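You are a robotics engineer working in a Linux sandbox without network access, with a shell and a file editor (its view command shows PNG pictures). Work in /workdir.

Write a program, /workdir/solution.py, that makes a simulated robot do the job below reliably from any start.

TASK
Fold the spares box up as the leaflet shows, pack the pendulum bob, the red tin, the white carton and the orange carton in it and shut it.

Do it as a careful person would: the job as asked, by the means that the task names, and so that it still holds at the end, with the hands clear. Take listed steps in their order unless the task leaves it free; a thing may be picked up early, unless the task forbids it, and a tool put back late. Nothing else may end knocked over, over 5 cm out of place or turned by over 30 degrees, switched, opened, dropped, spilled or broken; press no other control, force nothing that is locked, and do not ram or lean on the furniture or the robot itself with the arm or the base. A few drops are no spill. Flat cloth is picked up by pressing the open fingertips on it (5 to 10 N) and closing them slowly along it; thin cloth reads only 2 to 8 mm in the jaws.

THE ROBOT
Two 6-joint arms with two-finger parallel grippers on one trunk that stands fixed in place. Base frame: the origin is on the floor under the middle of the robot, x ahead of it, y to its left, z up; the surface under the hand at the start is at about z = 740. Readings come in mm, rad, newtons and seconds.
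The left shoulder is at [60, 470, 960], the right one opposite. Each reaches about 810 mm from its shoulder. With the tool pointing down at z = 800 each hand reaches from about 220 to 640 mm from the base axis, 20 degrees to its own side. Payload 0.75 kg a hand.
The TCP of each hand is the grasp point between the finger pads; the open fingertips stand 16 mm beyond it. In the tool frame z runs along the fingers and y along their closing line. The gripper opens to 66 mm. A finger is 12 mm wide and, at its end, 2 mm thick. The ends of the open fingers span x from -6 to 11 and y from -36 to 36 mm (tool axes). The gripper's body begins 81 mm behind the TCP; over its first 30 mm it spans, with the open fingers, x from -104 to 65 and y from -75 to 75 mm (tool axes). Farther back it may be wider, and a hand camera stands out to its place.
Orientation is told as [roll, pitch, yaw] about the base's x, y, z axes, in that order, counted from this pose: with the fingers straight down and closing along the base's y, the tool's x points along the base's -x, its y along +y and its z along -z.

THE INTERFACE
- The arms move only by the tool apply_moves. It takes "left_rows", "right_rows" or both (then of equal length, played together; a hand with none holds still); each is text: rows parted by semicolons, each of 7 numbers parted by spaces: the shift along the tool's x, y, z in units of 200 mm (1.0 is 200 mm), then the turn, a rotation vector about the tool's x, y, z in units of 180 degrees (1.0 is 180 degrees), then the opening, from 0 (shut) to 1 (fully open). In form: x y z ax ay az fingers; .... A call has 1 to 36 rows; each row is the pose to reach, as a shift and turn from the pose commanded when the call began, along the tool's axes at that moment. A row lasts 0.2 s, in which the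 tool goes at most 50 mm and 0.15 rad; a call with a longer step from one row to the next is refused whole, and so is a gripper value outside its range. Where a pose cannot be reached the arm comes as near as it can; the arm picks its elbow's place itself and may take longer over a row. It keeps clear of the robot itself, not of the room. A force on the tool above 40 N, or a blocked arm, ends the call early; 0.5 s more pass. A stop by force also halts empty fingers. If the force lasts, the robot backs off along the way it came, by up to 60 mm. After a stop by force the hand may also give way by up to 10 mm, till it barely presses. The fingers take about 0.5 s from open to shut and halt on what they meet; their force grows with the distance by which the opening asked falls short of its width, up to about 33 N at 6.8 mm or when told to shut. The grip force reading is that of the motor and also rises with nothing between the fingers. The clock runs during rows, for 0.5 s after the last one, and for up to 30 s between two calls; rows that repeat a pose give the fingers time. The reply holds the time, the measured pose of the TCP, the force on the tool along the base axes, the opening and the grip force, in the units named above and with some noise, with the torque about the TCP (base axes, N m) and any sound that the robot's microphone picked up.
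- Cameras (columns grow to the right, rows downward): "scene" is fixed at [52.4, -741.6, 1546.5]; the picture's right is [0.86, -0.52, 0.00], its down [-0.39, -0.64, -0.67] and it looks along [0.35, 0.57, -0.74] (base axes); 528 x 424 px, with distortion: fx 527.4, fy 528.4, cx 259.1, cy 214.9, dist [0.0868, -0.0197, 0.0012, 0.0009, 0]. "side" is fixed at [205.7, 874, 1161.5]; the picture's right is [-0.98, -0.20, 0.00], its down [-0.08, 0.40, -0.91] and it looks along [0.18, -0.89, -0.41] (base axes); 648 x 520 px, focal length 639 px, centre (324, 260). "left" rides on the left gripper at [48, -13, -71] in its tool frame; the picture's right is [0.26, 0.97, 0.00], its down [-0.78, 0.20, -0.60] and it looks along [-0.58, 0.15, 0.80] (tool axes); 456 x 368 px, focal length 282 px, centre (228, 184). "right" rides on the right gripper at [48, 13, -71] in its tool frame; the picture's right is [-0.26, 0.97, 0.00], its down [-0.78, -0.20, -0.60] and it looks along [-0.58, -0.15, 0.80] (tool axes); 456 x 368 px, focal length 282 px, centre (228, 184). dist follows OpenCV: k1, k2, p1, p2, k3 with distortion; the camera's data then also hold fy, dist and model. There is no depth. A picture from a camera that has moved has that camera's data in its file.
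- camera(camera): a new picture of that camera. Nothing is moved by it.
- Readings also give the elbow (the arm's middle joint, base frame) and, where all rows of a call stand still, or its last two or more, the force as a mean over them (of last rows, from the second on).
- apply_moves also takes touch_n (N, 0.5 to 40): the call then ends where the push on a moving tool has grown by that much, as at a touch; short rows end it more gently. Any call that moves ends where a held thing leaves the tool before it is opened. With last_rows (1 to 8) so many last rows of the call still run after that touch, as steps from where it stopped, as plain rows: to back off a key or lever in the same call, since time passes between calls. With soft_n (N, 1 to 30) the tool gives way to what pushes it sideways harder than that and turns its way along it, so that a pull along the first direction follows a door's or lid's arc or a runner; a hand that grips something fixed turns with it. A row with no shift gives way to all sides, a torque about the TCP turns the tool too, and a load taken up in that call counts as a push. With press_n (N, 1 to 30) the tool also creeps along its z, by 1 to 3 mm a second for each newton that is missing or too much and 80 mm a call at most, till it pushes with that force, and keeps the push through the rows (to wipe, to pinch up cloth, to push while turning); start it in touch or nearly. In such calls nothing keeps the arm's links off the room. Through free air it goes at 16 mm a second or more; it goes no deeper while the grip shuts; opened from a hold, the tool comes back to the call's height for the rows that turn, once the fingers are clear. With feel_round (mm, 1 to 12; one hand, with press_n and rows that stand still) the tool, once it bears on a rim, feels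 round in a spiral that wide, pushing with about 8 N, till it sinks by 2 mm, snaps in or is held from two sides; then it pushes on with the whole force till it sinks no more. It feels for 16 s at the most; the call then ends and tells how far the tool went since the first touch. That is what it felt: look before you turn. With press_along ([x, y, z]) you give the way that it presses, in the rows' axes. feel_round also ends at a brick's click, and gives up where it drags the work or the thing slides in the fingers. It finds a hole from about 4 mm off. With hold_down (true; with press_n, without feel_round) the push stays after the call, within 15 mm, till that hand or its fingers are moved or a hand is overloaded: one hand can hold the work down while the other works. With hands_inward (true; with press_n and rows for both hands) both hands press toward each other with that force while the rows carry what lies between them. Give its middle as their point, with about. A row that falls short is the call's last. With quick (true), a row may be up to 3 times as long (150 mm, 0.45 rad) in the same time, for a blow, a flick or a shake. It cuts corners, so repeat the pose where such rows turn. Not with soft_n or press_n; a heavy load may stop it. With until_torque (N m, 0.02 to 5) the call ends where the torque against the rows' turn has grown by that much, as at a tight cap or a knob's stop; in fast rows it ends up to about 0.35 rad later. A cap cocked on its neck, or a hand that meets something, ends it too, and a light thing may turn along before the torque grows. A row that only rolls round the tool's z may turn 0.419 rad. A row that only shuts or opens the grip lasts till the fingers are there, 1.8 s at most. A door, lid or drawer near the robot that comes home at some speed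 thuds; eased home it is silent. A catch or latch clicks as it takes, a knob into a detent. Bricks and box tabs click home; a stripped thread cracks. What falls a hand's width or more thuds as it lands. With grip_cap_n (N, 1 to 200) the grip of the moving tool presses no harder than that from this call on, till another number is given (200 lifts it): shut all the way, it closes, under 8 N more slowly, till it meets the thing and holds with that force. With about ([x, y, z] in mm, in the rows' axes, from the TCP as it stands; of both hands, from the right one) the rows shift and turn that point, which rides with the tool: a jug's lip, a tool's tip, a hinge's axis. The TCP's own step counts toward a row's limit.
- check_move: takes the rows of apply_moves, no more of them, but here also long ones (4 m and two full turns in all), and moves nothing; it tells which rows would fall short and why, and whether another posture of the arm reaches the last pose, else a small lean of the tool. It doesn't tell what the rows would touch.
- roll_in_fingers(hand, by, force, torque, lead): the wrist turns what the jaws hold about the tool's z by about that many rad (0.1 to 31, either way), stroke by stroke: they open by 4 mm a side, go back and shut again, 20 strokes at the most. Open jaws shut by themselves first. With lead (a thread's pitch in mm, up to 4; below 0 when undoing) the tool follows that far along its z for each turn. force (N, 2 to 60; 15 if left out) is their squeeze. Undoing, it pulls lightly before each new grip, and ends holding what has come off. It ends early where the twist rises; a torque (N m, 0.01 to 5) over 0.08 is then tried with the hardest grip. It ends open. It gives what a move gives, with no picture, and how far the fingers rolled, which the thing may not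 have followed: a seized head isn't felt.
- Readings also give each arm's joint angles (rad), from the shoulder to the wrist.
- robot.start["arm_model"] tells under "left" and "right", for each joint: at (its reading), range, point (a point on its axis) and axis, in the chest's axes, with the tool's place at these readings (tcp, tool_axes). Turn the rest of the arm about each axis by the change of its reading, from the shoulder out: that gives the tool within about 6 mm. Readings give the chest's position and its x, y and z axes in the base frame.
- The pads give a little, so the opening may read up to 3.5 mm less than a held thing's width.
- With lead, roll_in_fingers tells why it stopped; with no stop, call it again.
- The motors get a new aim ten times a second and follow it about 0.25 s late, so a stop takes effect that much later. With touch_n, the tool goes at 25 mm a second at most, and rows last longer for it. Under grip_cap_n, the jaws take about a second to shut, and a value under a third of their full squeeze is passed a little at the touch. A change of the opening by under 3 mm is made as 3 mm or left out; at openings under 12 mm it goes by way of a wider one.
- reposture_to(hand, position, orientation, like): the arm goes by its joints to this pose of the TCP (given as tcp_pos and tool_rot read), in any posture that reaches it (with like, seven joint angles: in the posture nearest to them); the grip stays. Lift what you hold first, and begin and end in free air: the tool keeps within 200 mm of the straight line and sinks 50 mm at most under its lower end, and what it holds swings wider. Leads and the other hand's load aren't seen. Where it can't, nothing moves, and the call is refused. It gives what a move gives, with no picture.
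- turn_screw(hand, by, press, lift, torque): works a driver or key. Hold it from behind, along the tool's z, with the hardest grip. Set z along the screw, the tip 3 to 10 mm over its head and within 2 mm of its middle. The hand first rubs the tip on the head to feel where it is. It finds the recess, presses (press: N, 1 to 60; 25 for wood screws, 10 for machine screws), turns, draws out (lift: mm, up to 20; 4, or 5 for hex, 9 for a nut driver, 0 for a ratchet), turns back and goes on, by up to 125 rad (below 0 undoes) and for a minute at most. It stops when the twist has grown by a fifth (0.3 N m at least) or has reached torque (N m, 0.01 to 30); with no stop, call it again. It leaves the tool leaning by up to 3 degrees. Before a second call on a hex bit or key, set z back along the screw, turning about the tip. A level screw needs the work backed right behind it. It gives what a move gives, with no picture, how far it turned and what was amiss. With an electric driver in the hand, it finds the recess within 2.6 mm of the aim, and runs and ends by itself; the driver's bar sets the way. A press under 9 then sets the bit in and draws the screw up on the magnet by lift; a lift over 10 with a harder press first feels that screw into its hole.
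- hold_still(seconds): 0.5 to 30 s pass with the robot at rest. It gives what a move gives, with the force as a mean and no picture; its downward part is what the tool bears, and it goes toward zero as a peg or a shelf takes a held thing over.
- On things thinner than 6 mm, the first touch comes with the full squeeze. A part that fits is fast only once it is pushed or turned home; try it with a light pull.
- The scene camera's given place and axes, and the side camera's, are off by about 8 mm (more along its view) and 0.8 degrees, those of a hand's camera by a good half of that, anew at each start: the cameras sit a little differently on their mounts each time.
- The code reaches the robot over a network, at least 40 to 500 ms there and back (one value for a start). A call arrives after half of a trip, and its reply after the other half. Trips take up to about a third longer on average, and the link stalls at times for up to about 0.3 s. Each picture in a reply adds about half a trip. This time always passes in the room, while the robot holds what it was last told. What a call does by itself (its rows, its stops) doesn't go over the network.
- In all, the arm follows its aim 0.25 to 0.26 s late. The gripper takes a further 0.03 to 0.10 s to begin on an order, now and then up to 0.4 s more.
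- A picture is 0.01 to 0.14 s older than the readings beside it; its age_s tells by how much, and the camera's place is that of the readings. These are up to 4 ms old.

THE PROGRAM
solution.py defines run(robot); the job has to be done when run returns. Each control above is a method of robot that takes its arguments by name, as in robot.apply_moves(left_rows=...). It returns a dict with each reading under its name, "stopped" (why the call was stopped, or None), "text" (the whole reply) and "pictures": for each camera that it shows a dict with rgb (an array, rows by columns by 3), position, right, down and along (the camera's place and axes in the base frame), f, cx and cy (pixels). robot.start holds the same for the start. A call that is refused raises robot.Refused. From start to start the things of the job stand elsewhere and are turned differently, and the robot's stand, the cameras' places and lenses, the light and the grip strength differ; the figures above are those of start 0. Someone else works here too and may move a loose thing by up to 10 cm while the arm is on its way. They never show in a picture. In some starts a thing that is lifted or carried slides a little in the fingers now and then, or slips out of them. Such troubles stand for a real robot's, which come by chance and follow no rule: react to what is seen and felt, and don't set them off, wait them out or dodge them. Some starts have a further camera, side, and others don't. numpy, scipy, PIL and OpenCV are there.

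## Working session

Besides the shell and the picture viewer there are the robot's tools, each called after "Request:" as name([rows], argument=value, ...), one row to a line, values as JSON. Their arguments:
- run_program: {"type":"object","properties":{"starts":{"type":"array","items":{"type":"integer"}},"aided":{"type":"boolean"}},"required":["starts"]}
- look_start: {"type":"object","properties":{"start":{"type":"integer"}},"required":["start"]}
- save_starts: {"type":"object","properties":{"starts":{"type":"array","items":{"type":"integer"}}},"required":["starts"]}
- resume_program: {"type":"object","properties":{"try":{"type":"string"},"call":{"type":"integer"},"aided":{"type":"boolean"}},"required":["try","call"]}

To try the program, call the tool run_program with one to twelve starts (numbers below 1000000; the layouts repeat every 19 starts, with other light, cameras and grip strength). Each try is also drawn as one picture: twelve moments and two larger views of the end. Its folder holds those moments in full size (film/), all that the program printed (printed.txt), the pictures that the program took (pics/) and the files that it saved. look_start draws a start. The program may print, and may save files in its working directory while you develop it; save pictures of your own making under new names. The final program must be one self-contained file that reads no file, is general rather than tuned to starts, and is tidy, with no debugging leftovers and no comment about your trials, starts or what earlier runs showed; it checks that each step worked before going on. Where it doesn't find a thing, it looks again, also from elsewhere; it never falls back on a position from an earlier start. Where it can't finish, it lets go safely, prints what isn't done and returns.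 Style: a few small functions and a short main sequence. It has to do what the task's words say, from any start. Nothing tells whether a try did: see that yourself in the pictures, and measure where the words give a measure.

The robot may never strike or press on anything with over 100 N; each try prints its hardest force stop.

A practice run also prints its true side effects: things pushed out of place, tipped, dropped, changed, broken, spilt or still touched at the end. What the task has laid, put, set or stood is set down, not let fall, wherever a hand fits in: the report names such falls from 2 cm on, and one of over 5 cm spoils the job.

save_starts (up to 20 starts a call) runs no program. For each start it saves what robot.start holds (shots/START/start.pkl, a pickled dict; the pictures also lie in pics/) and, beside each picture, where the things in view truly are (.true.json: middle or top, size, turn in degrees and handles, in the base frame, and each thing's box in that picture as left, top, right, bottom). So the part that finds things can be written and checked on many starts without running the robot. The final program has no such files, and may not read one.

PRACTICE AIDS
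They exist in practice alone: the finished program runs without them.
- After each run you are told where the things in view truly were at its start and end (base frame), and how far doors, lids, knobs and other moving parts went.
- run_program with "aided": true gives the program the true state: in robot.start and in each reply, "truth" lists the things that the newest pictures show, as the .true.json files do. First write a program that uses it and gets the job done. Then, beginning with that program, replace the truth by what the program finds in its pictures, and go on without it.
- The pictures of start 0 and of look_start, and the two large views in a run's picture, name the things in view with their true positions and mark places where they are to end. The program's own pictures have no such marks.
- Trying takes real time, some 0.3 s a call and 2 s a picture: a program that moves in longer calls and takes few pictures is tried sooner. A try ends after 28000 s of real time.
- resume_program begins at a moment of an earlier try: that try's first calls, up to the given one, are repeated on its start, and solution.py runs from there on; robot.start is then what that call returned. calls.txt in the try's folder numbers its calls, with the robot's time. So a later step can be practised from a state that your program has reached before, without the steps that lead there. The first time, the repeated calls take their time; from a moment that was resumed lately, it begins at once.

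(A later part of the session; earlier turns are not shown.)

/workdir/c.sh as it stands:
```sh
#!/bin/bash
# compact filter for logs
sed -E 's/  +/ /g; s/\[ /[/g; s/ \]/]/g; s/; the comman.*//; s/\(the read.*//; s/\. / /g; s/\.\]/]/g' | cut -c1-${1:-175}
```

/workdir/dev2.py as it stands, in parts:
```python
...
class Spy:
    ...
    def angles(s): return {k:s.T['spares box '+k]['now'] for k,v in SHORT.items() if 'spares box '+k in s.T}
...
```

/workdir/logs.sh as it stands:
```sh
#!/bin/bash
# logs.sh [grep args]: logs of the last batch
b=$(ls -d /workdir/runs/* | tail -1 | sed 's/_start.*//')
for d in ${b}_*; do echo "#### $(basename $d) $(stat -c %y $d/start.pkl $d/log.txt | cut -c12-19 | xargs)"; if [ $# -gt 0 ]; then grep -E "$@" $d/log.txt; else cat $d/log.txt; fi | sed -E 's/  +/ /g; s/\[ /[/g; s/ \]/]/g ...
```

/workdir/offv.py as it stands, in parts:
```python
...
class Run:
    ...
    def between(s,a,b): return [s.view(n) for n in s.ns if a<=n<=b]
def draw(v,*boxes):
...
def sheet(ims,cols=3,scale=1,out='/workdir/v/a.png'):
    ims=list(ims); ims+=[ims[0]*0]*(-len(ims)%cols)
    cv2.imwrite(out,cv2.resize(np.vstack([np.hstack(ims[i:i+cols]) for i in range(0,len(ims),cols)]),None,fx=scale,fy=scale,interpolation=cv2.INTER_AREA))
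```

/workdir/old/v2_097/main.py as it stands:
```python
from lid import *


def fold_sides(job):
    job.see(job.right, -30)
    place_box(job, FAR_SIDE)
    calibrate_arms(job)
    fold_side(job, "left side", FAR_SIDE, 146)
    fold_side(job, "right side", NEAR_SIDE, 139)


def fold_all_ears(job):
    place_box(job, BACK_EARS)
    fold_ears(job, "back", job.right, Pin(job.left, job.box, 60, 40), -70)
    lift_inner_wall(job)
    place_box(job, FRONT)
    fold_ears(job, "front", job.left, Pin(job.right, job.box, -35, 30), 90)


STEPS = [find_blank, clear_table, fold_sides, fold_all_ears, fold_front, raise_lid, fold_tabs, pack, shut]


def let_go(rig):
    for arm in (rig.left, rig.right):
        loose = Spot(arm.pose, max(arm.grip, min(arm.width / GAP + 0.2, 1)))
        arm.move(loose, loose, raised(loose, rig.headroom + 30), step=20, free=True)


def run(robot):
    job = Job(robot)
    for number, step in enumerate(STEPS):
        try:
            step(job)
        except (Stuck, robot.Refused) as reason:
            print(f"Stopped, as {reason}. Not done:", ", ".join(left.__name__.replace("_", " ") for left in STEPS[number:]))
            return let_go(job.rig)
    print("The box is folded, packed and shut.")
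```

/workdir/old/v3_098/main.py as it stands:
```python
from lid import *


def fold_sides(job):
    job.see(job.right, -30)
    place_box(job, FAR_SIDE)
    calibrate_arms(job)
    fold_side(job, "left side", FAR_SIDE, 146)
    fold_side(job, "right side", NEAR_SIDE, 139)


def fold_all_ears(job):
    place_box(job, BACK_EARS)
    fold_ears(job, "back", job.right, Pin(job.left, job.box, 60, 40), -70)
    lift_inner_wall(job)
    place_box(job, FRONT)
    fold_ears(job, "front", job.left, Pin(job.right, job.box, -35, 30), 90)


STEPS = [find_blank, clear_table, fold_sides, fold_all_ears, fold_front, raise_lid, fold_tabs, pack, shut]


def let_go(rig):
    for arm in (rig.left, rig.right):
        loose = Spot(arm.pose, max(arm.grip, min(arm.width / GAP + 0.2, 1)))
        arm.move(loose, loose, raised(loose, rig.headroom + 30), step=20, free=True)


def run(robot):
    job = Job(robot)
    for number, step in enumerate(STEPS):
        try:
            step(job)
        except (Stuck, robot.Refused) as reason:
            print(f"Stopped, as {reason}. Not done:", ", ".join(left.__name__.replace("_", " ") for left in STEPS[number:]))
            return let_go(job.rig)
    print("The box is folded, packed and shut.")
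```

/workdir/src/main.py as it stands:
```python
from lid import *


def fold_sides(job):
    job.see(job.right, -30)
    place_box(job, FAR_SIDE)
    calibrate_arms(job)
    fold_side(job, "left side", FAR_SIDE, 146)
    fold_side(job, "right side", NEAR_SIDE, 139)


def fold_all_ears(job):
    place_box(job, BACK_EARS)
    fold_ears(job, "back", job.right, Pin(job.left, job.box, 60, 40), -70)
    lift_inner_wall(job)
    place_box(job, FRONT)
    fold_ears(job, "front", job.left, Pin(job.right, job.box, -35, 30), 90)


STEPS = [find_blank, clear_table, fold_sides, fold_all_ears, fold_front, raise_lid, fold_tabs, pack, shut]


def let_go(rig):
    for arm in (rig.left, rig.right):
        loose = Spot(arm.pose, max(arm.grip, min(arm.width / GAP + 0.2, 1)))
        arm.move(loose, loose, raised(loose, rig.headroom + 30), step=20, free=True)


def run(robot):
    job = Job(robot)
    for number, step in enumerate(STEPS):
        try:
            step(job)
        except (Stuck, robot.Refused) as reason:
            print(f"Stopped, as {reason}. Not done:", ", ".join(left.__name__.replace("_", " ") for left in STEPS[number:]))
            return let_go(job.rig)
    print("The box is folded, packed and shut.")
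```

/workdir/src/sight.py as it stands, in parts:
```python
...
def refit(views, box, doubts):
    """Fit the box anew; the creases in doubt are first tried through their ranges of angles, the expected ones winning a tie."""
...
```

```bash
cd /workdir; ./logs.sh 'STUCK|ALL DONE|Error|STOP.*force|tipped 92|wiped|click' | ./c.sh 150 | sed -E 's/\[[-0-9. ]+\] \[[-0-9. ]+\] \[/[/' | head -90
```

```text
#### 099_start44 05:36:32 06:01:18
573 wiped [10 -14 -1] g 8.6 15.9 box 367 -33 -4 | F=90 T=72 I=109 RS=89 LS=89 RF=90 LF=90
!! 576 heard: click, click
607 tipped 92 0 [3 1 6] g 8.4 31.9 box 362 -194 -4 t90 | F=90 RB=89 LB=89 B=80
609 tipped 92 6 [2 1 6] g 8.4 31.6 box 361 -194 -3 t91 | F=90 RB=89 LB=89 B=86
ALL DONE
#### 099_start46 05:36:32 06:02:32
580 wiped [6 -8 -8] g 8.6 13.1 box 368 -34 -5 | F=90 T=74 I=106 RS=89 LS=89 RF=90 LF=90
!! 583 heard: click, click
614 tipped 92 0 [1 0 7] g 8.4 33.1 box 361 -194 -4 t91 | F=90 RB=89 LB=89 B=82
616 tipped 92 6 [2 0 6] g 8.2 33.1 box 360 -194 -3 t91 | F=90 RB=89 LB=89 B=87
ALL DONE
#### 099_start47 05:36:33 06:02:55
507 wiped [9 -13 -2] g 8.2 28.3 box 374 -33 -4 | F=90 T=73 I=107 RS=88 LS=88 RF=90 LF=90
!! 508 heard: click, click
541 tipped 92 0 [1 1 7] g 8.6 31.5 box 364 -199 -3 t89 | F=90 RB=89 LB=89 B=83
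543 tipped 92 6 [3 0 6] g 8.2 32.1 box 364 -199 -3 t90 | F=90 RB=89 LB=89 B=88
ALL DONE
#### 099_start48 05:36:48 05:56:49
588 wiped [7 -12 -8] g 8.4 24.5 box 368 -18 -2 | F=90 T=72 I=109 RS=88 LS=89 RF=90 LF=90
!! 589 heard: click, click
618 wiped [7 -11 -5] g 8.4 22.6 box 368 -16 -2 | F=90 T=84 I=97 RS=89 LS=89 RF=90 LF=90
647 wiped [5 -9 -3] g 8.9 7.4 box 369 -14 -2 | F=90 T=86 I=95 RS=89 LS=89 RF=90 LF=90
676 wiped [4 -7 -3] g 8.4 22.6 box 370 -12 -2 | F=90 T=87 I=93 RS=89 LS=89 RF=90 LF=90
706 wiped [9 -15 -5] g 8.7 10.3 box 369 -11 -2 | F=90 T=88 I=92 RS=89 LS=89 RF=90 LF=90
STUCK in fold_front 715 the inner wall could not be rolled in
#### 099_start51 05:36:48 06:02:42
550 wiped [4 -6 -2] g 8.1 26.8 box 377 -23 -3 | F=90 T=73 I=107 RS=88 LS=88 RF=90 LF=90
!! 551 heard: click, click
584 tipped 92 0 [-1 0 6] g 8.7 32.7 box 370 -194 -1 t87 | F=90 RB=89 LB=89 B=80
586 tipped 92 6 [3 1 6] g 8.7 32.8 box 370 -193 -1 t87 | F=90 RB=89 LB=89 B=84
ALL DONE
#### 099_start52 05:36:32 06:00:28
523 wiped [1 -3 -1] g 8.5 22.4 box 376 -23 -3 | F=90 T=74 I=106 RS=89 LS=89 RF=90 LF=90
!! 526 heard: click, click
!! 556 STOP row 2 (right hand): the force on the tool passed its limit (array([358., -197., 933]), array([-5., -3., 2]), [1.7, 1.473, -1.068])
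557 tipped 92 0 [-5 -3 2] g 16.1 21.9 box 367 -198 -1 t77 | F=90 RB=80 LB=80 B=26
559 tipped 92 6 [1 3 11] g 8.5 21.8 box 367 -188 -2 t91 | F=90 RB~80 LB=90 B=90 LID=19
ALL DONE
#### 099_start53 05:37:08 06:01:09
521 wiped [3 -7 -3] g 8.4 26.0 box 375 -32 -3 | F=90 T=72 I=108 RS=89 LS=88 RF=90 LF=90
!! 522 heard: click, click
555 tipped 92 0 [3 3 6] g 8.4 28.7 box 368 -196 -3 t90 | F=90 RB=89 LB=89 B=81
557 tipped 92 6 [-3 0 6] g 8.4 29.0 box 367 -196 -3 t91 | F=90 RB=89 LB=89 B=88
ALL DONE
#### 099_start55 05:36:46 05:57:46
603 wiped [2 -3 -3] g 8.4 28.5 box 364 -19 -2 | F=90 T=73 I=108 RS=88 LS=88 RF=90 LF=90
!! 623 heard: click, click
632 wiped [6 -8 -3] g 8.4 18.5 box 363 -15 -1 | F=90 T=81 I=100 RS=89 LS=89 RF=90 LF=90
660 wiped [7 -8 -3] g 8.8 13.8 box 365 -11 -1 | F=90 T=82 I=99 RS=89 LS=89 RF=90 LF=90
689 wiped [3 -7 -4] g 8.8 9.0 box 362 -11 0 | F=90 T=83 I=98 RS=89 LS=89 RF=90 LF=90
718 wiped [11 -16 -2] g 8.4 18.6 box 362 -11 0 | F=90 T=84 I=97 RS=89 LS=89 RF=90 LF=90
STUCK in fold_front 727 the inner wall could not be rolled in
#### 099_start58 05:36:49 05:53:49
513 wiped [13 -19 -4] g 8.2 29.9 box 371 -31 -3 | F=90 T=73 I=108 RS=88 LS=88 RF=90 LF=90
!! 516 heard: click, click
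547 tipped 92 0 [1 1 6] g 8.4 31.9 box 363 -193 -2 t90 | F=90 RB=89 LB=89 B=83
549 tipped 92 6 [-3 0 7] g 8.2 31.6 box 362 -193 -2 t91 | F=90 RB=90 LB=90 B=90
STUCK in fold_tabs 600 the left lid wing is not folded
#### 099_start59 05:37:06 06:06:26
604 wiped [8 -10 -4] g 8.2 28.8 box 373 -28 -3 | F=90 T=72 I=108 RS=88 LS=89 RF=90 LF=90
673 tipped 92 0 [2 1 7] g 8.9 33.4 box 365 -199 -2 t86 | F=90 RB=89 LB=89 B=79
675 tipped 92 6 [-2 0 5] g 8.7 33.0 box 364 -198 -2 t87 | F=90 RB=89 LB=89 B=85
ALL DONE
#### 099_start68 05:37:07 06:02:17
!! 365 STOP row 1 (right hand): the force on the tool passed its limit (array([274., -193., 773]), array([-1., -0., 6]), [0.368, 1.03, -0.986])
563 wiped [6 -9 -9] g 8.4 27.2 box 362 -30 -4 | F=90 T=74 I=106 RS=89 LS=89 RF=90 LF=90
!! 564 heard: click, click
597 tipped 92 0 [2 1 6] g 8.4 33.5 box 357 -196 -3 t90 | F=90 RB=89 LB=89 B=82
599 tipped 92 6 [1 0 6] g 8.4 32.7 box 356 -196 -3 t90 | F=90 RB=89 LB=89 B=88
!! 836 STOP row 7 (left hand): the force on the tool passed its limit a (array([434., -4., 808]), array([16., -18., 1]), [0.134, 1.189, -0.728])
ALL DONE
#### 099_start73 05:37:04 06:01:09
481 wiped [9 -14 -1] g 8.4 19.9 box 370 -32 -4 | F=90 T=74 I=106 RS=89 LS=89 RF=90 LF=90
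!! 482 heard: click, click
515 tipped 92 0 [3 1 6] g 8.7 24.5 box 363 -197 -2 t88 | F=90 RB=89 LB=89 B=80
517 tipped 92 6 [1 0 7] g 8.7 25.0 box 362 -197 -2 t88 | F=90 RB=89 LB=89 B=86
ALL DONE
```

```bash
cd /workdir && for s in 48 55; do sed -n '/fold_all_ears done/,$p' runs/099_start$s/log.txt | grep -E ' see|click' | ./c.sh 150 | tail -14 | head -10; echo; done;  sed -n '/fold_front done/,$p' runs/099_start58/log.txt | ./c.sh 150; sed -n '/fold_all_ears done/,/fold_front done/p' runs/099_start59/log.txt | ./c.sh 150 | tail -22
```

```text
548 see [0.9 -0.9 -0.1] n247 m0.0% box 368 -19 -3 | F~13(+3) T~63(+5) I~14(+5) RS=83 LS=81 RF=77 LF=80
554 see [2.5 0.6 -0.1] n287 m0.0% box 368 -19 -3 | F=13(+3) T=63(+5) I~14(+5) RS=83 LS=81 RF=77 LF=80
563 see [3 -0.6 -0.6] n290 m0.0% box 367 -18 -2 | F=13(+4) T=63(+5) I~14(+5) RS=83 LS=84 RF=77 LF=79
572 see [1.8 0.5 -0.6] n325 m0.0% box 368 -18 -2 | F=13(+4) T=63(+5) I~14(+5) RS=83 LS=84 RF=77 LF=79
!! 589 heard: click, click
597 see [-0.3 -0 -0.2] n414 m0.1% box 368 -18 -2 | F=90(-16) T=80 I=99 RS=89 LS=89(-3) RF=90(-11) LF=90(-8)
604 see [1 0.8 -0.7] n370 m0.1% box 368 -17 -2 | F=90(-14) T=80 I=99 RS=89 LS=89 RF=90(-11) LF=90(-8)
627 see [0.4 1.5 -0.3] n403 m0.1% box 368 -16 -2 | F=89(-23) T=84 I=96 RS=89 LS=89 RF=90(-11) LF=90(-8)
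634 see [0.7 1.4 -0.4] n335 m0.1% box 369 -15 -2 | F=89(-24) T=84 I=96(+3) RS=89 LS=89 RF=90(-11) LF=90(-8)
656 see [0.9 0 -0.5] n376 m0.1% box 369 -13 -2 | F=89(-19) T=86(-4) I=94(+4) RS=89 LS=89 RF=90(-11) LF=90(-8)

563 see [-3 -0.8 0.1] n220 m0.0% box 364 -19 -2 | F~13 T~53(+7) I~22(-14) RS=82 LS=82 RF=77 LF=84
569 see [-0.6 0.5 -0] n299 m0.1% box 364 -19 -2 | F=13 T=53(+7) I~22(-14) RS=82 LS=82 RF=77 LF=84
578 see [-0.2 -0 0.6] n327 m0.0% box 363 -18 -2 | F=13 T=53(+7) I~22(-14) RS=82 LS=83 RF=77 LF=84
587 see [-0.3 0.6 0.4] n335 m0.1% box 363 -19 -2 | F=13 T=53(+7) I~21(-13) RS=82 LS=83 RF=76 LF=84
612 see [-1.3 2.4 0.3] n446 m0.1% box 364 -19 -2 | F=90(-22) T=77(+5) I=102(-4) RS=89 LS=89 RF=90(-12) LF=90(-6)
619 see [0.5 3.1 0.4] n358 m0.1% box 364 -17 -2 | F=90(-23) T=78(+4) I=101(-3) RS=89 LS=89 RF=90(-12) LF=90(-6)
!! 623 heard: click, click
641 see [-0.1 0.8 -0.3] n422 m0.1% box 363 -14 -1 | F=90(-20) T=80 I=98 RS=89 LS=89 RF=90(-12) LF=90(-6)
648 see [-0.4 0.6 0.1] n363 m0.0% box 364 -13 -1 | F=90(-20) T=80 I=98 RS=89 LS=89 RF=90(-12) LF=90(-6)
669 see [-1.5 -0.9 0.5] n397 m0.1% box 365 -12 -1 | F=90(-16) T=82 I=98 RS=89 LS=89 RF=90(-12) LF=90(-6)

== fold_front done at call 526, 1157 s, real 877 s cpu 68
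536 see [-1.1 1.1 0.1] n419 m0.0% box 368 -98 -2 | F~89 RB=78 LB=78
545 tipped 84 0 [0.4 -80.2 184] [0.3 -81.1 174] [1 0 6] g 8.4 31.5 box 364 -180 -2 t82 | F=90 RB=88 LB=88 B=73
547 tipped 92 0 [-0 -105.4 183.1] [-0 -104.9 173.1] [1 1 6] g 8.4 31.9 box 363 -193 -2 t90 | F=90 RB=89 LB=89 B=83
549 tipped 92 6 [-0.8 -106.9 177.5] [-0.9 -106.6 167.8] [-3 0 7] g 8.2 31.6 box 362 -193 -2 t91 | F=90 RB=90 LB=90 B=90
551 tipped 84 0 [0.5 -80.7 181.3] [0.4 -81.7 171.6] [1 -1 -6] g 8.2 31.4 box 364 -179 -2 t83 | F=90 RB=89 LB=89 B=77
563 see [-1.7 -0.2 0.7] n443 m0.0% box 369 -98 -2 | F~89 RB=82(-4) LB=82(-3) B=27 LID=10
== raise_lid done at call 563, 1225 s, real 925 s cpu 70
571 see [-1.5 -0.5 0.2] n301 m0.0% box 367 -54 1 | B~27 LID~10
582 see [-1.5 0.2 0.3] n285 m0.2% box 365 -52 1 | B~27(+7) LID~12(-4) LW~87(-43) FL=-3(+3)
590 see [-2.2 0.1 0.5] n302 m0.2% box 365 -52 1 | B~27(+6) LID~12(-4) LW~87(-46) FL=-3(+3)
598 see [-1.2 0.6 0.4] n289 m0.2% box 365 -52 1 | B~27(+6) LID~12(-4) LW~87(-43) FL=-3(+3)
STUCK in fold_tabs 600 the left lid wing is not folded
== fold_all_ears done at call 526, 1354 s, real 958 s cpu 90
533 see [0.4 0.5 -0.3] n343 m0.4% box 372 -98 -2 | I~12(+4) RS=78 LS=85 RF=80 LF=83
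546 see [-0.1 1.2 -0.4] n403 m0.2% box 372 -98 -2 | F=44 T=1 I=15(+3) RS=78 LS~84 RF=80 LF=83
556 see [0.5 -0.6 -0.6] n290 m0.1% box 375 -21 -3 | F~42 T~1 I~15 RS=84 LS=84 RF=80 LF=83
561 see [-0.8 0.5 -0.8] n355 m0.2% box 375 -21 -3 | F=42 T=1 I=15 RS=84 LS=84 RF=80 LF=83
573 see [-0.1 1.6 -0.5] n523 m0.1% box 373 -27 -3 | F=13 T=64 I=10(-3) RS=83 LS=84 RF=80 LF=83
580 see [0.6 1 -0.5] n473 m0.0% box 373 -26 -3 | F=13 T=64(+3) I~10(-3) RS=83 LS=84 RF=80 LF=83(+3)
589 see [1.1 2.3 -0.6] n500 m0.0% box 373 -27 -3 | F=13 T=64(+4) I~10 RS=84 LS=84 RF=80 LF=83(+3)
602 squeeze [3 85.2 10.5] [2.9 75.4 10.7] [11 -15 -4] g 8.2 28.8 box 374 -28 -3 | F=90 T=72 I=109 RS=88 LS=89 RF=90 LF=90
604 wiped [3.1 85.7 11.1] [3 75.9 11.2] [8 -10 -4] g 8.2 28.8 box 373 -28 -3 | F=90 T=72 I=108 RS=88 LS=89 RF=90 LF=90
606 release [2.2 97.9 11.8] [2.2 58 11.9] [-9 12 3] g 38.3 0.1 box 373 -27 -3 | F=90 T=80 I=99 RS=89 LS=89 RF=90 LF=90
613 see [0.5 0.3 -0.5] n556 m0.1% box 373 -27 -3 | F=90 T=80 I=99 RS=89 LS=89 RF=90(-6) LF=90(-4)
616 home [20.3 82.1 53] [-20.8 82.2 53] [1 0 22] g 39.5 0.0 box 373 -27 -3 | F=90 T=90 I=89 RS=89 LS=89 RF=90 LF=90
621 again [1.4 87.2 14.6] [1.5 77.4 14.7] [3 -4 15] g 8.2 32.6 box 373 -28 -3 | F=90 T=90 I=90 RS=89 LS=89 RF=90 LF=90
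626 home [20.7 83.7 52.6] [-20.5 83.5 52.7] [-10 10 24] g 39.6 0.1 box 373 -28 -3 | F=90 T=90 I=89 RS=89 LS=89 RF=90 LF=90
631 again [-0.1 86.7 14.9] [-0.1 76.9 15] [1 -1 13] g 8.2 32.9 box 373 -28 -3 | F=90 T=91 I=90 RS=89 LS=89 RF=90 LF=90
636 home [22.3 84.3 53.1] [-19.3 84.2 53.2] [-2 3 23] g 40.0 0.0 box 373 -28 -3 | F=90 T=90 I=89 RS=89 LS=89 RF=90 LF=90
641 again [1.2 86.4 15.9] [1.2 76.6 15.9] [2 -2 16] g 8.2 33.0 box 373 -28 -3 | F=90 T=91 I=90 RS=89 LS=89 RF=90 LF=90
646 home [20.9 82.7 52.6] [-21.9 82.3 52.6] [1 -2 26] g 41.2 0.1 box 373 -28 -3 | F=90 T=90 I=89 RS=89 LS=89 RF=90 LF=90
651 again [-0.6 86 15] [-0.6 76.2 15.1] [5 -6 14] g 8.2 33.1 box 373 -29 -3 | F=90 T=91 I=90 RS=89 LS=89 RF=90 LF=90
== fold_front done at call 653, 1707 s, real 1170 s cpu 96
```

```bash
cd /workdir && cat > t20.py <<'E'
from offv import *
ims=[]
for run,a,b,d in (('099_start48',593,597,{"front wall": (10, 90), "wall top": (50, 82), "inner wall": (10, 98)}),('099_start55',608,612,{"front wall": (10, 90), "wall top": (50, 82), "inner wall": (10, 98)}),('099_start58',578,582,{"left lid wing":(-10,110),"back wall": (0, 52), "lid": (0, 32)})):
    r=Run(run); vs=r.between(a,b)[-2:]
    f=refit(vs,vs[0].box,d); print(run,{k:round(f.box.angles[k]) for k in d},dict(f.matched))
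    ims+=[draw(v,v.true,f.box) for v in vs]
sheet(ims,2,1.3)
E
python3 t20.py | sed 's/np.str_//g'
```

```text
099_start48 {'front wall': 74, 'wall top': 81, 'inner wall': 97} {('left side'): 74, ('right side'): 109, ('right front ear'): 3, ('left back ear'): 6, ('right back ear'): 15, ('inner wall'): 3, ('back wall'): 4, ('lid'): 9, ('left lid wing'): 52, ('right lid wing'): 56, ('lid flap'): 56, ('base'): 27}
099_start55 {'front wall': 67, 'wall top': 82, 'inner wall': 98} {('left side'): 71, ('right side'): 130, ('right front ear'): 7, ('left back ear'): 6, ('right back ear'): 8, ('back wall'): 11, ('lid'): 11, ('left lid wing'): 52, ('right lid wing'): 59, ('lid flap'): 56, ('base'): 35}
099_start58 {'left lid wing': 44, 'back wall': 34, 'lid': 8} {('base'): 14, ('right side'): 23, ('back wall'): 24, ('lid'): 2, ('left lid wing'): 10, ('right lid wing'): 63, ('lid flap'): 43, ('left side'): 56, ('left back ear'): 12, ('front wall'): 19, ('wall top'): 19}
```

View /workdir/v/a.png

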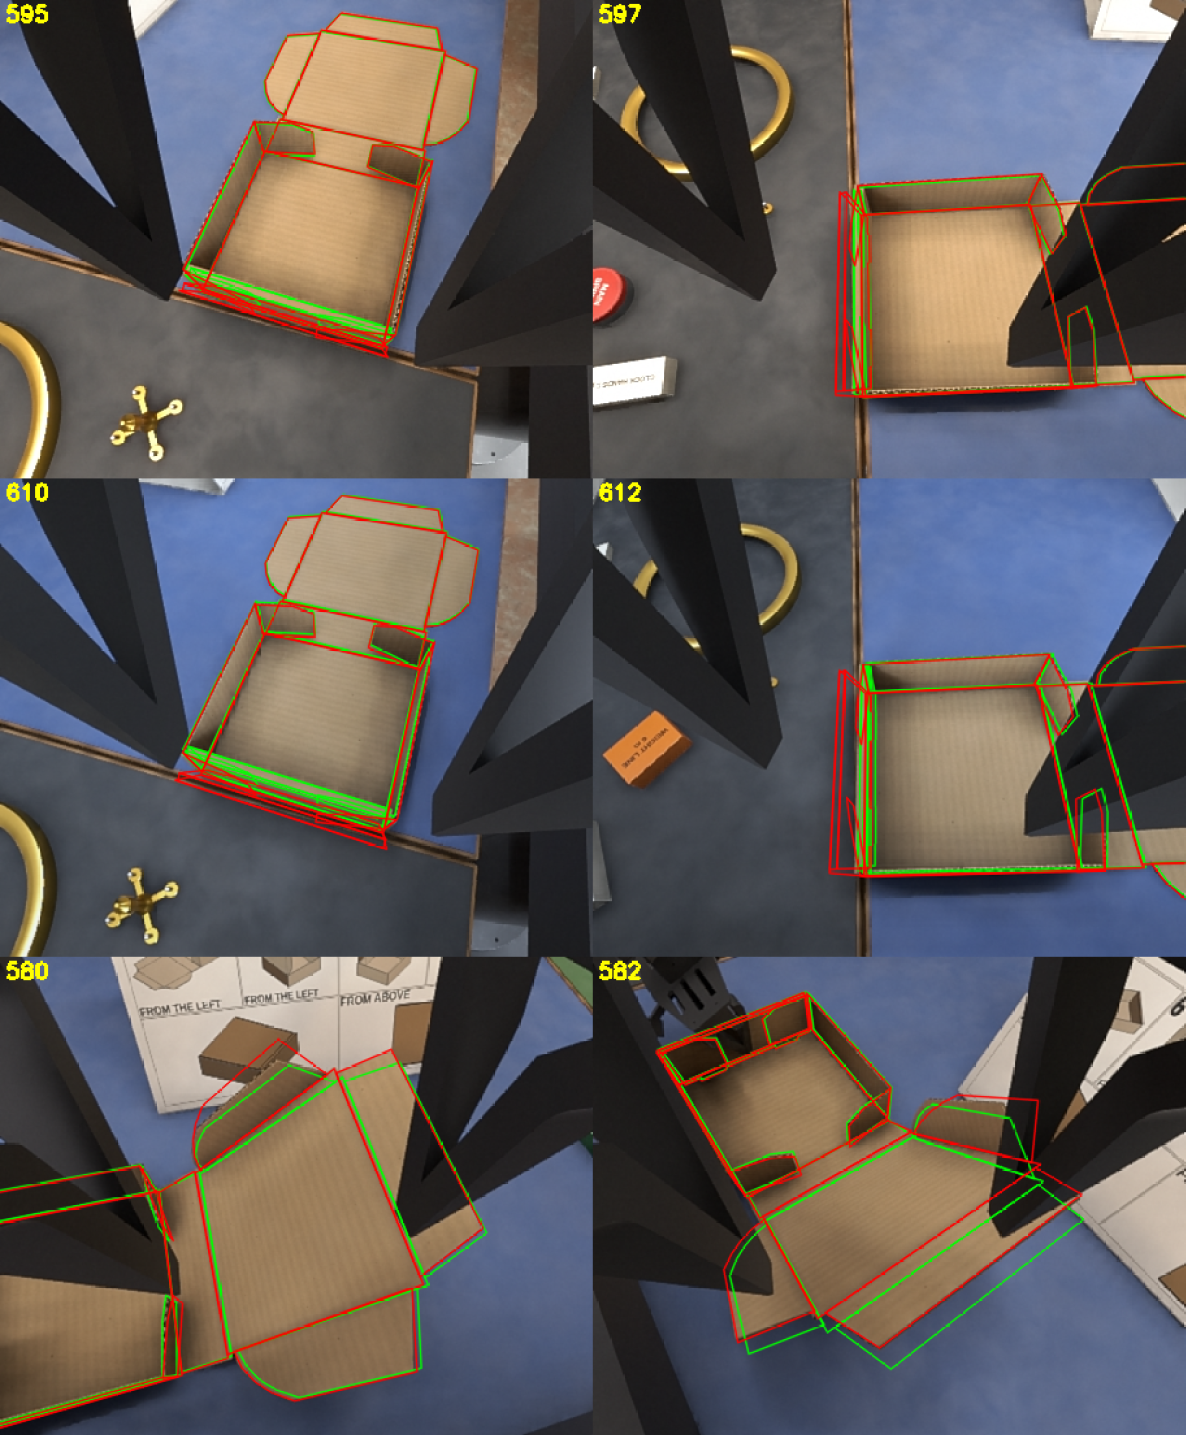

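```bash
cd /workdir && ls && wc -l src/* && cat src/core.py
```

```text
__pycache__
boxfit.py
build.py
c.sh
cal3.py
cal4.py
cal5.py
cal_fit.pkl
calan.py
calan2.py
colstat.py
dev.py
dev2.py
e1.py
ed.py
errs.pkl
exp.py
fold.py
fran.py
go.sh
itemstat.py
kan.py
last.sh
layouts.py
logs.sh
mont.py
off.py
offv.py
old
pics
rect1.py
rectall.py
reg.pkl
reg.py
runs
shots
solution.py
src
start0
strip.py
t1.py
t10.py
t11.py
t12.py
t13.py
t14.py
t15.py
t16.py
t17.py
t18.py
t19.py
t2.py
t20.py
t21.py
t22.py
t23.py
t24.py
t25.py
t3.py
t4.py
t5.py
t6.py
t7.py
t8.py
t9.py
t_cal.py
t_search.py
t_things.py
tips.py
v
viz.py
      0 src/__pycache__
    197 src/carry.py
    338 src/core.py
    444 src/fold.py
      1 src/head.txt
    175 src/lid.py
     77 src/look.py
     37 src/main.py
    289 src/sight.py
     82 src/things.py
   1640 totalwc: src/__pycache__: Is a directory
```

```bash
cd /workdir && cat src/sight.py
```

```text
from core import *
from scipy.optimize import least_squares

CARD = 3.0
MAT, BROWN = -0.5, 0.39
FINGER = np.array([(x, y, z) for z, xs, thick in ((20, (-7, 12), 6), (-45, (-26, 19), 24)) for x in xs for y in (-3, thick)], float)
SIDE = [(86.5, -83.3), (136, -83.3), (136, 83.3), (86.5, 83.3)]
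EAR = [(88.5, 83.3), (134.3, 83.3), (134.3, 122), (124.5, 142), (88.5, 142)]
WING = [(82, -293), (124, -278), (124, -190), (116, -172), (107, -159), (95, -148.5), (82, -143)]


def mirrored(outline, u=-1, v=1):
    return [(a * u, b * v) for a, b in outline]


def whole(half):
    return half + mirrored(half)[::-1]


Panel = namedtuple("Panel", "parent crease axis outline")
PANELS = {
    "base": Panel(None, (0, 0), X, whole([(86.5, -86.5), (86.5, 86.5)])),
    "left side": Panel("base", (86.5, 0), -Y, SIDE),
    "right side": Panel("base", (-86.5, 0), Y, mirrored(SIDE)),
    "left front ear": Panel("left side", (0, 83.3), X, EAR),
    "right front ear": Panel("right side", (0, 83.3), X, mirrored(EAR)),
    "left back ear": Panel("left side", (0, -83.3), -X, mirrored(EAR, 1, -0.995)),
    "right back ear": Panel("right side", (0, -83.3), -X, mirrored(EAR, -1, -0.995)),
    "front wall": Panel("base", (0, 86.5), X, whole([(86, 86.5), (86, 135.5)])),
    "wall top": Panel("front wall", (0, 135.5), X, whole([(83.5, 135.5), (83.5, 142.3)])),
    "inner wall": Panel("wall top", (0, 142.3), X, whole([(83.5, 142.3), (80.5, 189.5), (64, 189.5), (62, 193), (33, 193), (31, 189.5)])),
    "back wall": Panel("base", (0, -86.5), -X, whole([(85, -135.7), (85, -86.5)])),
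    "lid": Panel("back wall", (0, -135.7), -X, whole([(82.5, -299.7), (82.5, -135.7)])),
    "left lid wing": Panel("lid", (82, 0), -Y, WING),
    "right lid wing": Panel("lid", (-82, 0), Y, mirrored(WING)),
    "lid flap": Panel("lid", (0, -299.7), -X, whole([(66, -341), (78, -299.7)])),
}
CREASES = list(PANELS)[1:]


class Box:
    """The spares box: where its base lies, and how many degrees each crease is folded."""

    def __init__(self, T, angles=()):
        self.T, self.angles = T, {**dict.fromkeys(CREASES, 0.0), **dict(angles)}

    def bent(self, angles):
        return Box(self.T, {**self.angles, **angles})

    def outlines(self):
        return [put(T, [(*corner, CARD / 2) for corner in PANELS[name].outline]) for name, T in self.frames().items()]

    def frames(self):
        found = {"base": self.T}
        for name in CREASES:
            panel = PANELS[name]
            found[name] = found[panel.parent] @ about(vec(*panel.crease, CARD / 2), turn(panel.axis, self.angles[name]))
        return found

    def at(self, *point):
        return put(self.T, point)

    def contains(self, place):
        return self.angles["front wall"] > 80 and abs(put(inv(self.T), place)[:2]).max() < 70

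    def along(self, *direction):
        return self.T[:3, :3] @ vec(*direction)


def rim(outline, step=4):
    """Points round an outline, and the way it runs at each."""
    corners = np.array([(*corner, 0) for corner in outline], float)
    points, ways = [], []
    for a, b in zip(corners, np.roll(corners, -1, 0)):
        count = int(np.linalg.norm(b - a) / step) + 1
        points += [a + (b - a) * t for t in (np.arange(count) + 0.5) / count]
        ways += [unit(b - a)] * count
    return np.array(points), np.array(ways)


RIMS = {name: rim(panel.outline) for name, panel in PANELS.items()}


def cast_of(rgb):
    """The gains that take a camera's colour cast out, judged by the blue mat."""
    logs = np.log(cv2.GaussianBlur(rgb.astype(np.float32), (0, 0), 1.5) + 4)
    red, green = logs[..., 0] - logs[..., 2], logs[..., 1] - logs[..., 2]
    blueness = np.where((green < 0) & (rgb.max(2) > 60), -red, -1)
    blue = abs(blueness - np.percentile(blueness, 96)) < 0.1
    return np.exp(vec(MAT - np.median(red[blue]), 0.7 * MAT - np.median(green[blue]), 0)).astype(np.float32)


class View:
    """A picture, and the place it was taken from."""

    def __init__(self, picture, gains, arm=None):
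        self.picture, self.arm, self.q = picture, arm, arm.q if arm else None
        self.T = arm.eye(self.q) if arm else camera_frame(picture)
        self.rgb = cv2.GaussianBlur(picture["rgb"].astype(np.float32), (0, 0), 0.7) * gains
        self.glare = picture["rgb"].max(2) > 247
        self.chroma = -np.diff(np.log(self.rgb + 4)) * (self.rgb.max(2, keepdims=True) > 25)
        for side in (1, -1) if arm else ():
            finger = put(arm.truly(self.q)[0], (FINGER + Y * arm.width / 2) * (1, side, 1))
            self.chroma[self.covered([finger]) > 0] = np.nan
        self.warmth = self.chroma.sum(2)
        self.card = np.float32(abs(self.warmth - BROWN) < 0.22) - (self.warmth < MAT / 2)

    def covered(self, shapes):
        """The pixels that convex shapes cover, each given by its corners."""
        mask = np.zeros(self.rgb.shape[:2], np.float32)
        for pixels in map(self.project, shapes):
            pixels = pixels[np.isfinite(pixels[:, 0])]
            if len(pixels):
                cv2.fillConvexPoly(mask, cv2.convexHull(np.int32((pixels - 0.5) * 8)), 1, shift=3)
        return mask

    def rectified(self, image, points):
        return sample(image, self.project(points))

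    def project(self, points):
        """Pixels of points; not a number for those far out of view."""
        local = put(inv(self.T), points)
        x, y = np.moveaxis(local[..., :2] / np.where(local[..., 2:] > 15, local[..., 2:], np.nan), -1, 0)
        k1, k2, p1, p2, k3 = self.picture.get("dist", np.zeros(5))
        r = np.where(x * x + y * y < (1.5 if k1 else 30), x * x + y * y, np.nan)
        bulge = 1 + r * (k1 + r * (k2 + r * k3))
        x, y = x * bulge + 2 * p1 * x * y + p2 * (r + 2 * x * x), y * bulge + 2 * p2 * x * y + p1 * (r + 2 * y * y)
        c = self.picture
        return np.stack([x * c["f"] + c["cx"], y * c.get("fy", c["f"]) + c["cy"]], -1)


def sample(image, pixels):
    at = np.nan_to_num(pixels - 0.5, nan=-9).astype(np.float32)
    return cv2.remap(image, at[..., 0], at[..., 1], cv2.INTER_LINEAR, borderValue=(np.nan,) * 3)


def grid(low, high, step, z):
    x, y = np.meshgrid(np.arange(low[0], high[0], step), np.arange(low[1], high[1], step))
    return np.stack([x, y, np.full_like(x, z)], -1).astype(float)


def search_box(views, angles=(), step=4.0):
    """Lay the box's outline over the pictures at every turn, layer by layer, and give the place where it covers most card."""
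    table, half = grid((-150, -1050), (1000, 550), step, TABLE + CARD), int(370 / step)
    layers = {}
    for outline in Box(np.eye(4), angles).outlines():
        layers.setdefault(int(outline[:, 2].mean() // 30), []).append(outline)
    seen = {k: sum(np.nan_to_num(view.rectified(view.card, table + Z * (np.vstack(layer)[:, 2].mean() - CARD / 2))) for view in views)
            for k, layer in layers.items()}
    found = []
    for yaw in np.arange(-75, 76, 3):
        shapes = {k: np.zeros((2 * half + 1,) * 2, np.float32) for k in layers}
        for k, layer in layers.items():
            for outline in layer:
                cv2.fillPoly(shapes[k], [np.int32(np.round((outline @ turn(Z, yaw).T)[:, :2] / step + half))], 1)
        shapes[0] -= (cv2.dilate(shapes[0], np.ones((13, 13))) - shapes[0]) * (len(layers) == 1)
        scores = sum(cv2.filter2D(seen[k], -1, shapes[k], borderType=cv2.BORDER_CONSTANT) for k in layers)
        _, score, _, (column, row) = cv2.minMaxLoc(scores)
        found.append((score, frame(table[row, column] - CARD * Z, turn(Z, yaw))))
    return Box(max(found, key=lambda pair: pair[0])[1], angles)


def overlap(views, box):
    """How many pixels of card and how many of mat the box covers in the views."""
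    outlines = box.outlines()
    shown = np.concatenate([view.card[view.covered(outlines) > 0] for view in views])
    return np.sum(shown > 0), np.sum(shown < 0)


def silhouette(view, box):
    """Points of the box that should stand out against the background: their panels, places and outward ways in the picture."""
    slabs, found = [], []
    for name, T in box.frames().items():
        points, ways = RIMS[name]
        lower = 1.8 if T[2, 2] > 0.99 else 0.5
        faces = put(T, [points + lower * Z, points + CARD * Z])
        slabs.append(faces.reshape(-1, 3))
        pixels = view.project(faces)
        run = view.project(faces[0] + ways @ T[:3, :3].T) - pixels[0]
        length = np.linalg.norm(run, axis=1)
        good = np.isfinite(pixels.sum((0, 2))) & (length > 0.25)
        for sign in (1, -1):
            out = sign * run[good, ::-1] * (1, -1) / length[good, None]
            upper = ((pixels[1] - pixels[0])[good] * out).sum(1) > 0
            found.append((np.full(len(out), name), np.where(upper[:, None], faces[1, good], faces[0, good]), out))
    names, points, out = map(np.concatenate, zip(*found))
    if not len(names):
        return names, points, out
    free = (sample(view.covered(slabs), view.project(points)[:, None] + vec(2, 4, 6)[:, None] * out[:, None]) < 0.5).all(1)
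    return names[free], points[free], out[free]


def edge_offsets(view, pixels, out, reach):
    """How far out from each pixel the card gives way to the mat; not a number where it doesn't."""
    steps = np.arange(-reach - 3, reach + 3.1, 0.5)
    line = pixels[:, None] + steps[:, None] * out[:, None]
    warmth, excess = np.nan_to_num(sample(view.warmth, line)), sample(view.rgb[..., 0] - view.rgb[..., 2], line)
    crossing = (warmth[:, :-12] > 0.15) & (warmth[:, 12:] < -0.2)
    score = crossing * (warmth[:, 5:-7] - warmth[:, 7:-5]) * np.exp(-0.5 * (steps[6:-6] / reach) ** 2)
    first = score.argmax(1)
    window = np.take_along_axis(excess, first[:, None] + np.arange(13), 1)
    card, mat = window[:, 1:3].mean(1, keepdims=True), window[:, -3:-1].mean(1, keepdims=True)
    offsets = steps[first + 2] - 0.25 + 0.5 * np.clip((window[:, 2:11] - mat) / (card - mat + 1e-6), 0, 1).sum(1)
    return np.where(score.max(1) > 0.04, offsets, np.nan)


def edge_equations(view, box, reach, without):
    """The measured offsets of the silhouette, and how they depend on the box's pose and creases."""
    names, points, out = silhouette(view, box)
    if not len(names):
        return np.zeros((0, 6 + len(CREASES))), np.zeros(0), names
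    pixels, frames = view.project(points), box.frames()
    slope = np.stack([((view.project(points + 0.1 * axis) - pixels) * out).sum(1) * 10 for axis in np.eye(3)], 1)
    local = slope @ box.T[:3, :3]
    J = np.hstack([local, np.cross(put(inv(box.T), points), local), np.zeros((len(points), len(CREASES)))])
    for name in set(names):
        mine = names == name
        while name != "base":
            panel, T = PANELS[name], frames[name]
            lever = points[mine] - put(T, (*panel.crease, CARD / 2))
            J[mine, 6 + CREASES.index(name)] = (np.cross(T[:3, :3] @ panel.axis, lever) * slope[mine]).sum(1)
            name = panel.parent
    unwanted = J[:, [6 + CREASES.index(name) for name in without]].any(1)
    return np.nan_to_num(J), np.where(unwanted, np.nan, edge_offsets(view, pixels, out, reach)), names


Fit = namedtuple("Fit", "box spread matched")
FREE = vec(40, 40, 40, 0.1, 0.1, 0.1)
ON_TABLE = vec(15, 15, 0.7, 0.003, 0.003, 0.08)


def fit_box(views, box, doubt=ON_TABLE, loose=(), without=(), reaches=(20, 14, 9, 6, 4, 3)):
    """Fit the box to its outline in the views, without what hangs on some creases; loose names the creases that may give, with degrees."""
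    prior = np.r_[doubt, [dict(loose).get(name, 0.01) * DEG for name in CREASES]] ** -2.0
    x, fitted = np.zeros(len(prior)), box
    for reach in reaches:
        J, offsets, names = map(np.concatenate, zip(*[edge_equations(view, fitted, reach, without) for view in views]))
        r, step, blur = np.nan_to_num(offsets), np.zeros(len(x)), max(0.6, reach / 5)
        for widen in (4, 2, 1, 1, 1):
            weight = np.isfinite(offsets) / (1 + ((r - J @ step) / (blur * widen)) ** 2) / (3 * blur) ** 2
            H = J.T @ (J * weight[:, None]) + np.diag(prior)
            step = np.linalg.solve(H, J.T @ (weight * r) - prior * x)
        x += step
        fitted = Box(box.T @ twist(x), {name: box.angles[name] + x[6 + k] / DEG for k, name in enumerate(CREASES)})
    return Fit(fitted, np.linalg.inv(H), Counter(names[abs(offsets - J @ step) < 1.2]))


def refit(views, box, doubts):
    """Fit the box anew; the creases in doubt are first tried through their ranges of angles, the expected ones winning a tie."""
    def merit(angles):
        card, mat = overlap(views, fitted.bent(angles))
        return card - 2 * mat - 3 * sum(abs(angle - box.angles[name]) for name, angle in angles.items())
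    loose = {name: 8 if name in doubts else 3 for name, angle in box.angles.items() if abs(angle) > 2 or name in doubts}
    widest = box.bent({name: low for name, (low, _) in doubts.items()})
    fitted = Box(fit_box(views, widest, loose=loose, without=doubts).box.T, box.angles)
    coarse = product(*[np.linspace(*ends, 6) for ends in doubts.values()])
    best = max([{name: box.angles[name] for name in doubts}, *(dict(zip(doubts, angles)) for angles in coarse)], key=merit)
    for name, (low, high) in [*doubts.items()] * 2:
        best = max(({**best, name: angle} for angle in np.arange(low, high + 1, 4)), key=merit)
    return fit_box(views, fitted.bent(best), loose=loose, reaches=(12, 8, 5, 3))


ARM_DOUBT = np.r_[vec(2, 0.5, 0.5, 3, 3, 3) * DEG, 8, 8, 4, vec(0.4, 0.4) * DEG, 4, 4, 4, vec(0.4, 0.4, 0.4) * DEG]


def calibrate(sightings):
    """Find each arm's errors from views of the flat blank and their fits; give the blank, and by how much each view disagrees."""
    arms = list(dict.fromkeys(view.arm for view, _ in sightings))
    floor = np.diag(vec(0.6, 0.6, 0.6, 0.002, 0.002, 0.002) ** 2)
    terms = [(view, inv(fit.box.T) @ view.T, np.linalg.cholesky(np.linalg.inv(fit.spread[:6, :6] + floor)).T) for view, fit in sightings]
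    start = level(sightings[0][1].box.T)

    def unpack(x):
        return dict(zip(arms, x[:-3].reshape(-1, 17) * ARM_DOUBT)), start @ twist([100 * x[-3], 100 * x[-2], 0, 0, 0, x[-1]])

    def misses(x):
        errors, place = unpack(x)
        return np.concatenate([x] + [weight @ untwist(seen @ inv(view.arm.eye(view.q, errors[view.arm])) @ place) for view, seen, weight in terms])

    best = least_squares(misses, np.zeros(17 * len(arms) + 3), loss="soft_l1", f_scale=2, max_nfev=20)
    errors, place = unpack(best.x)
    for arm in arms:
        arm.errors = errors[arm]
    return Box(place), np.sqrt(np.mean(best.fun[len(best.x):].reshape(-1, 6) ** 2, 1))


def level(T):
    """The same place, laid flat on the table."""
    return frame((*T[:2, 3], TABLE), turn(Z, heading(T[:3, 0])))
```

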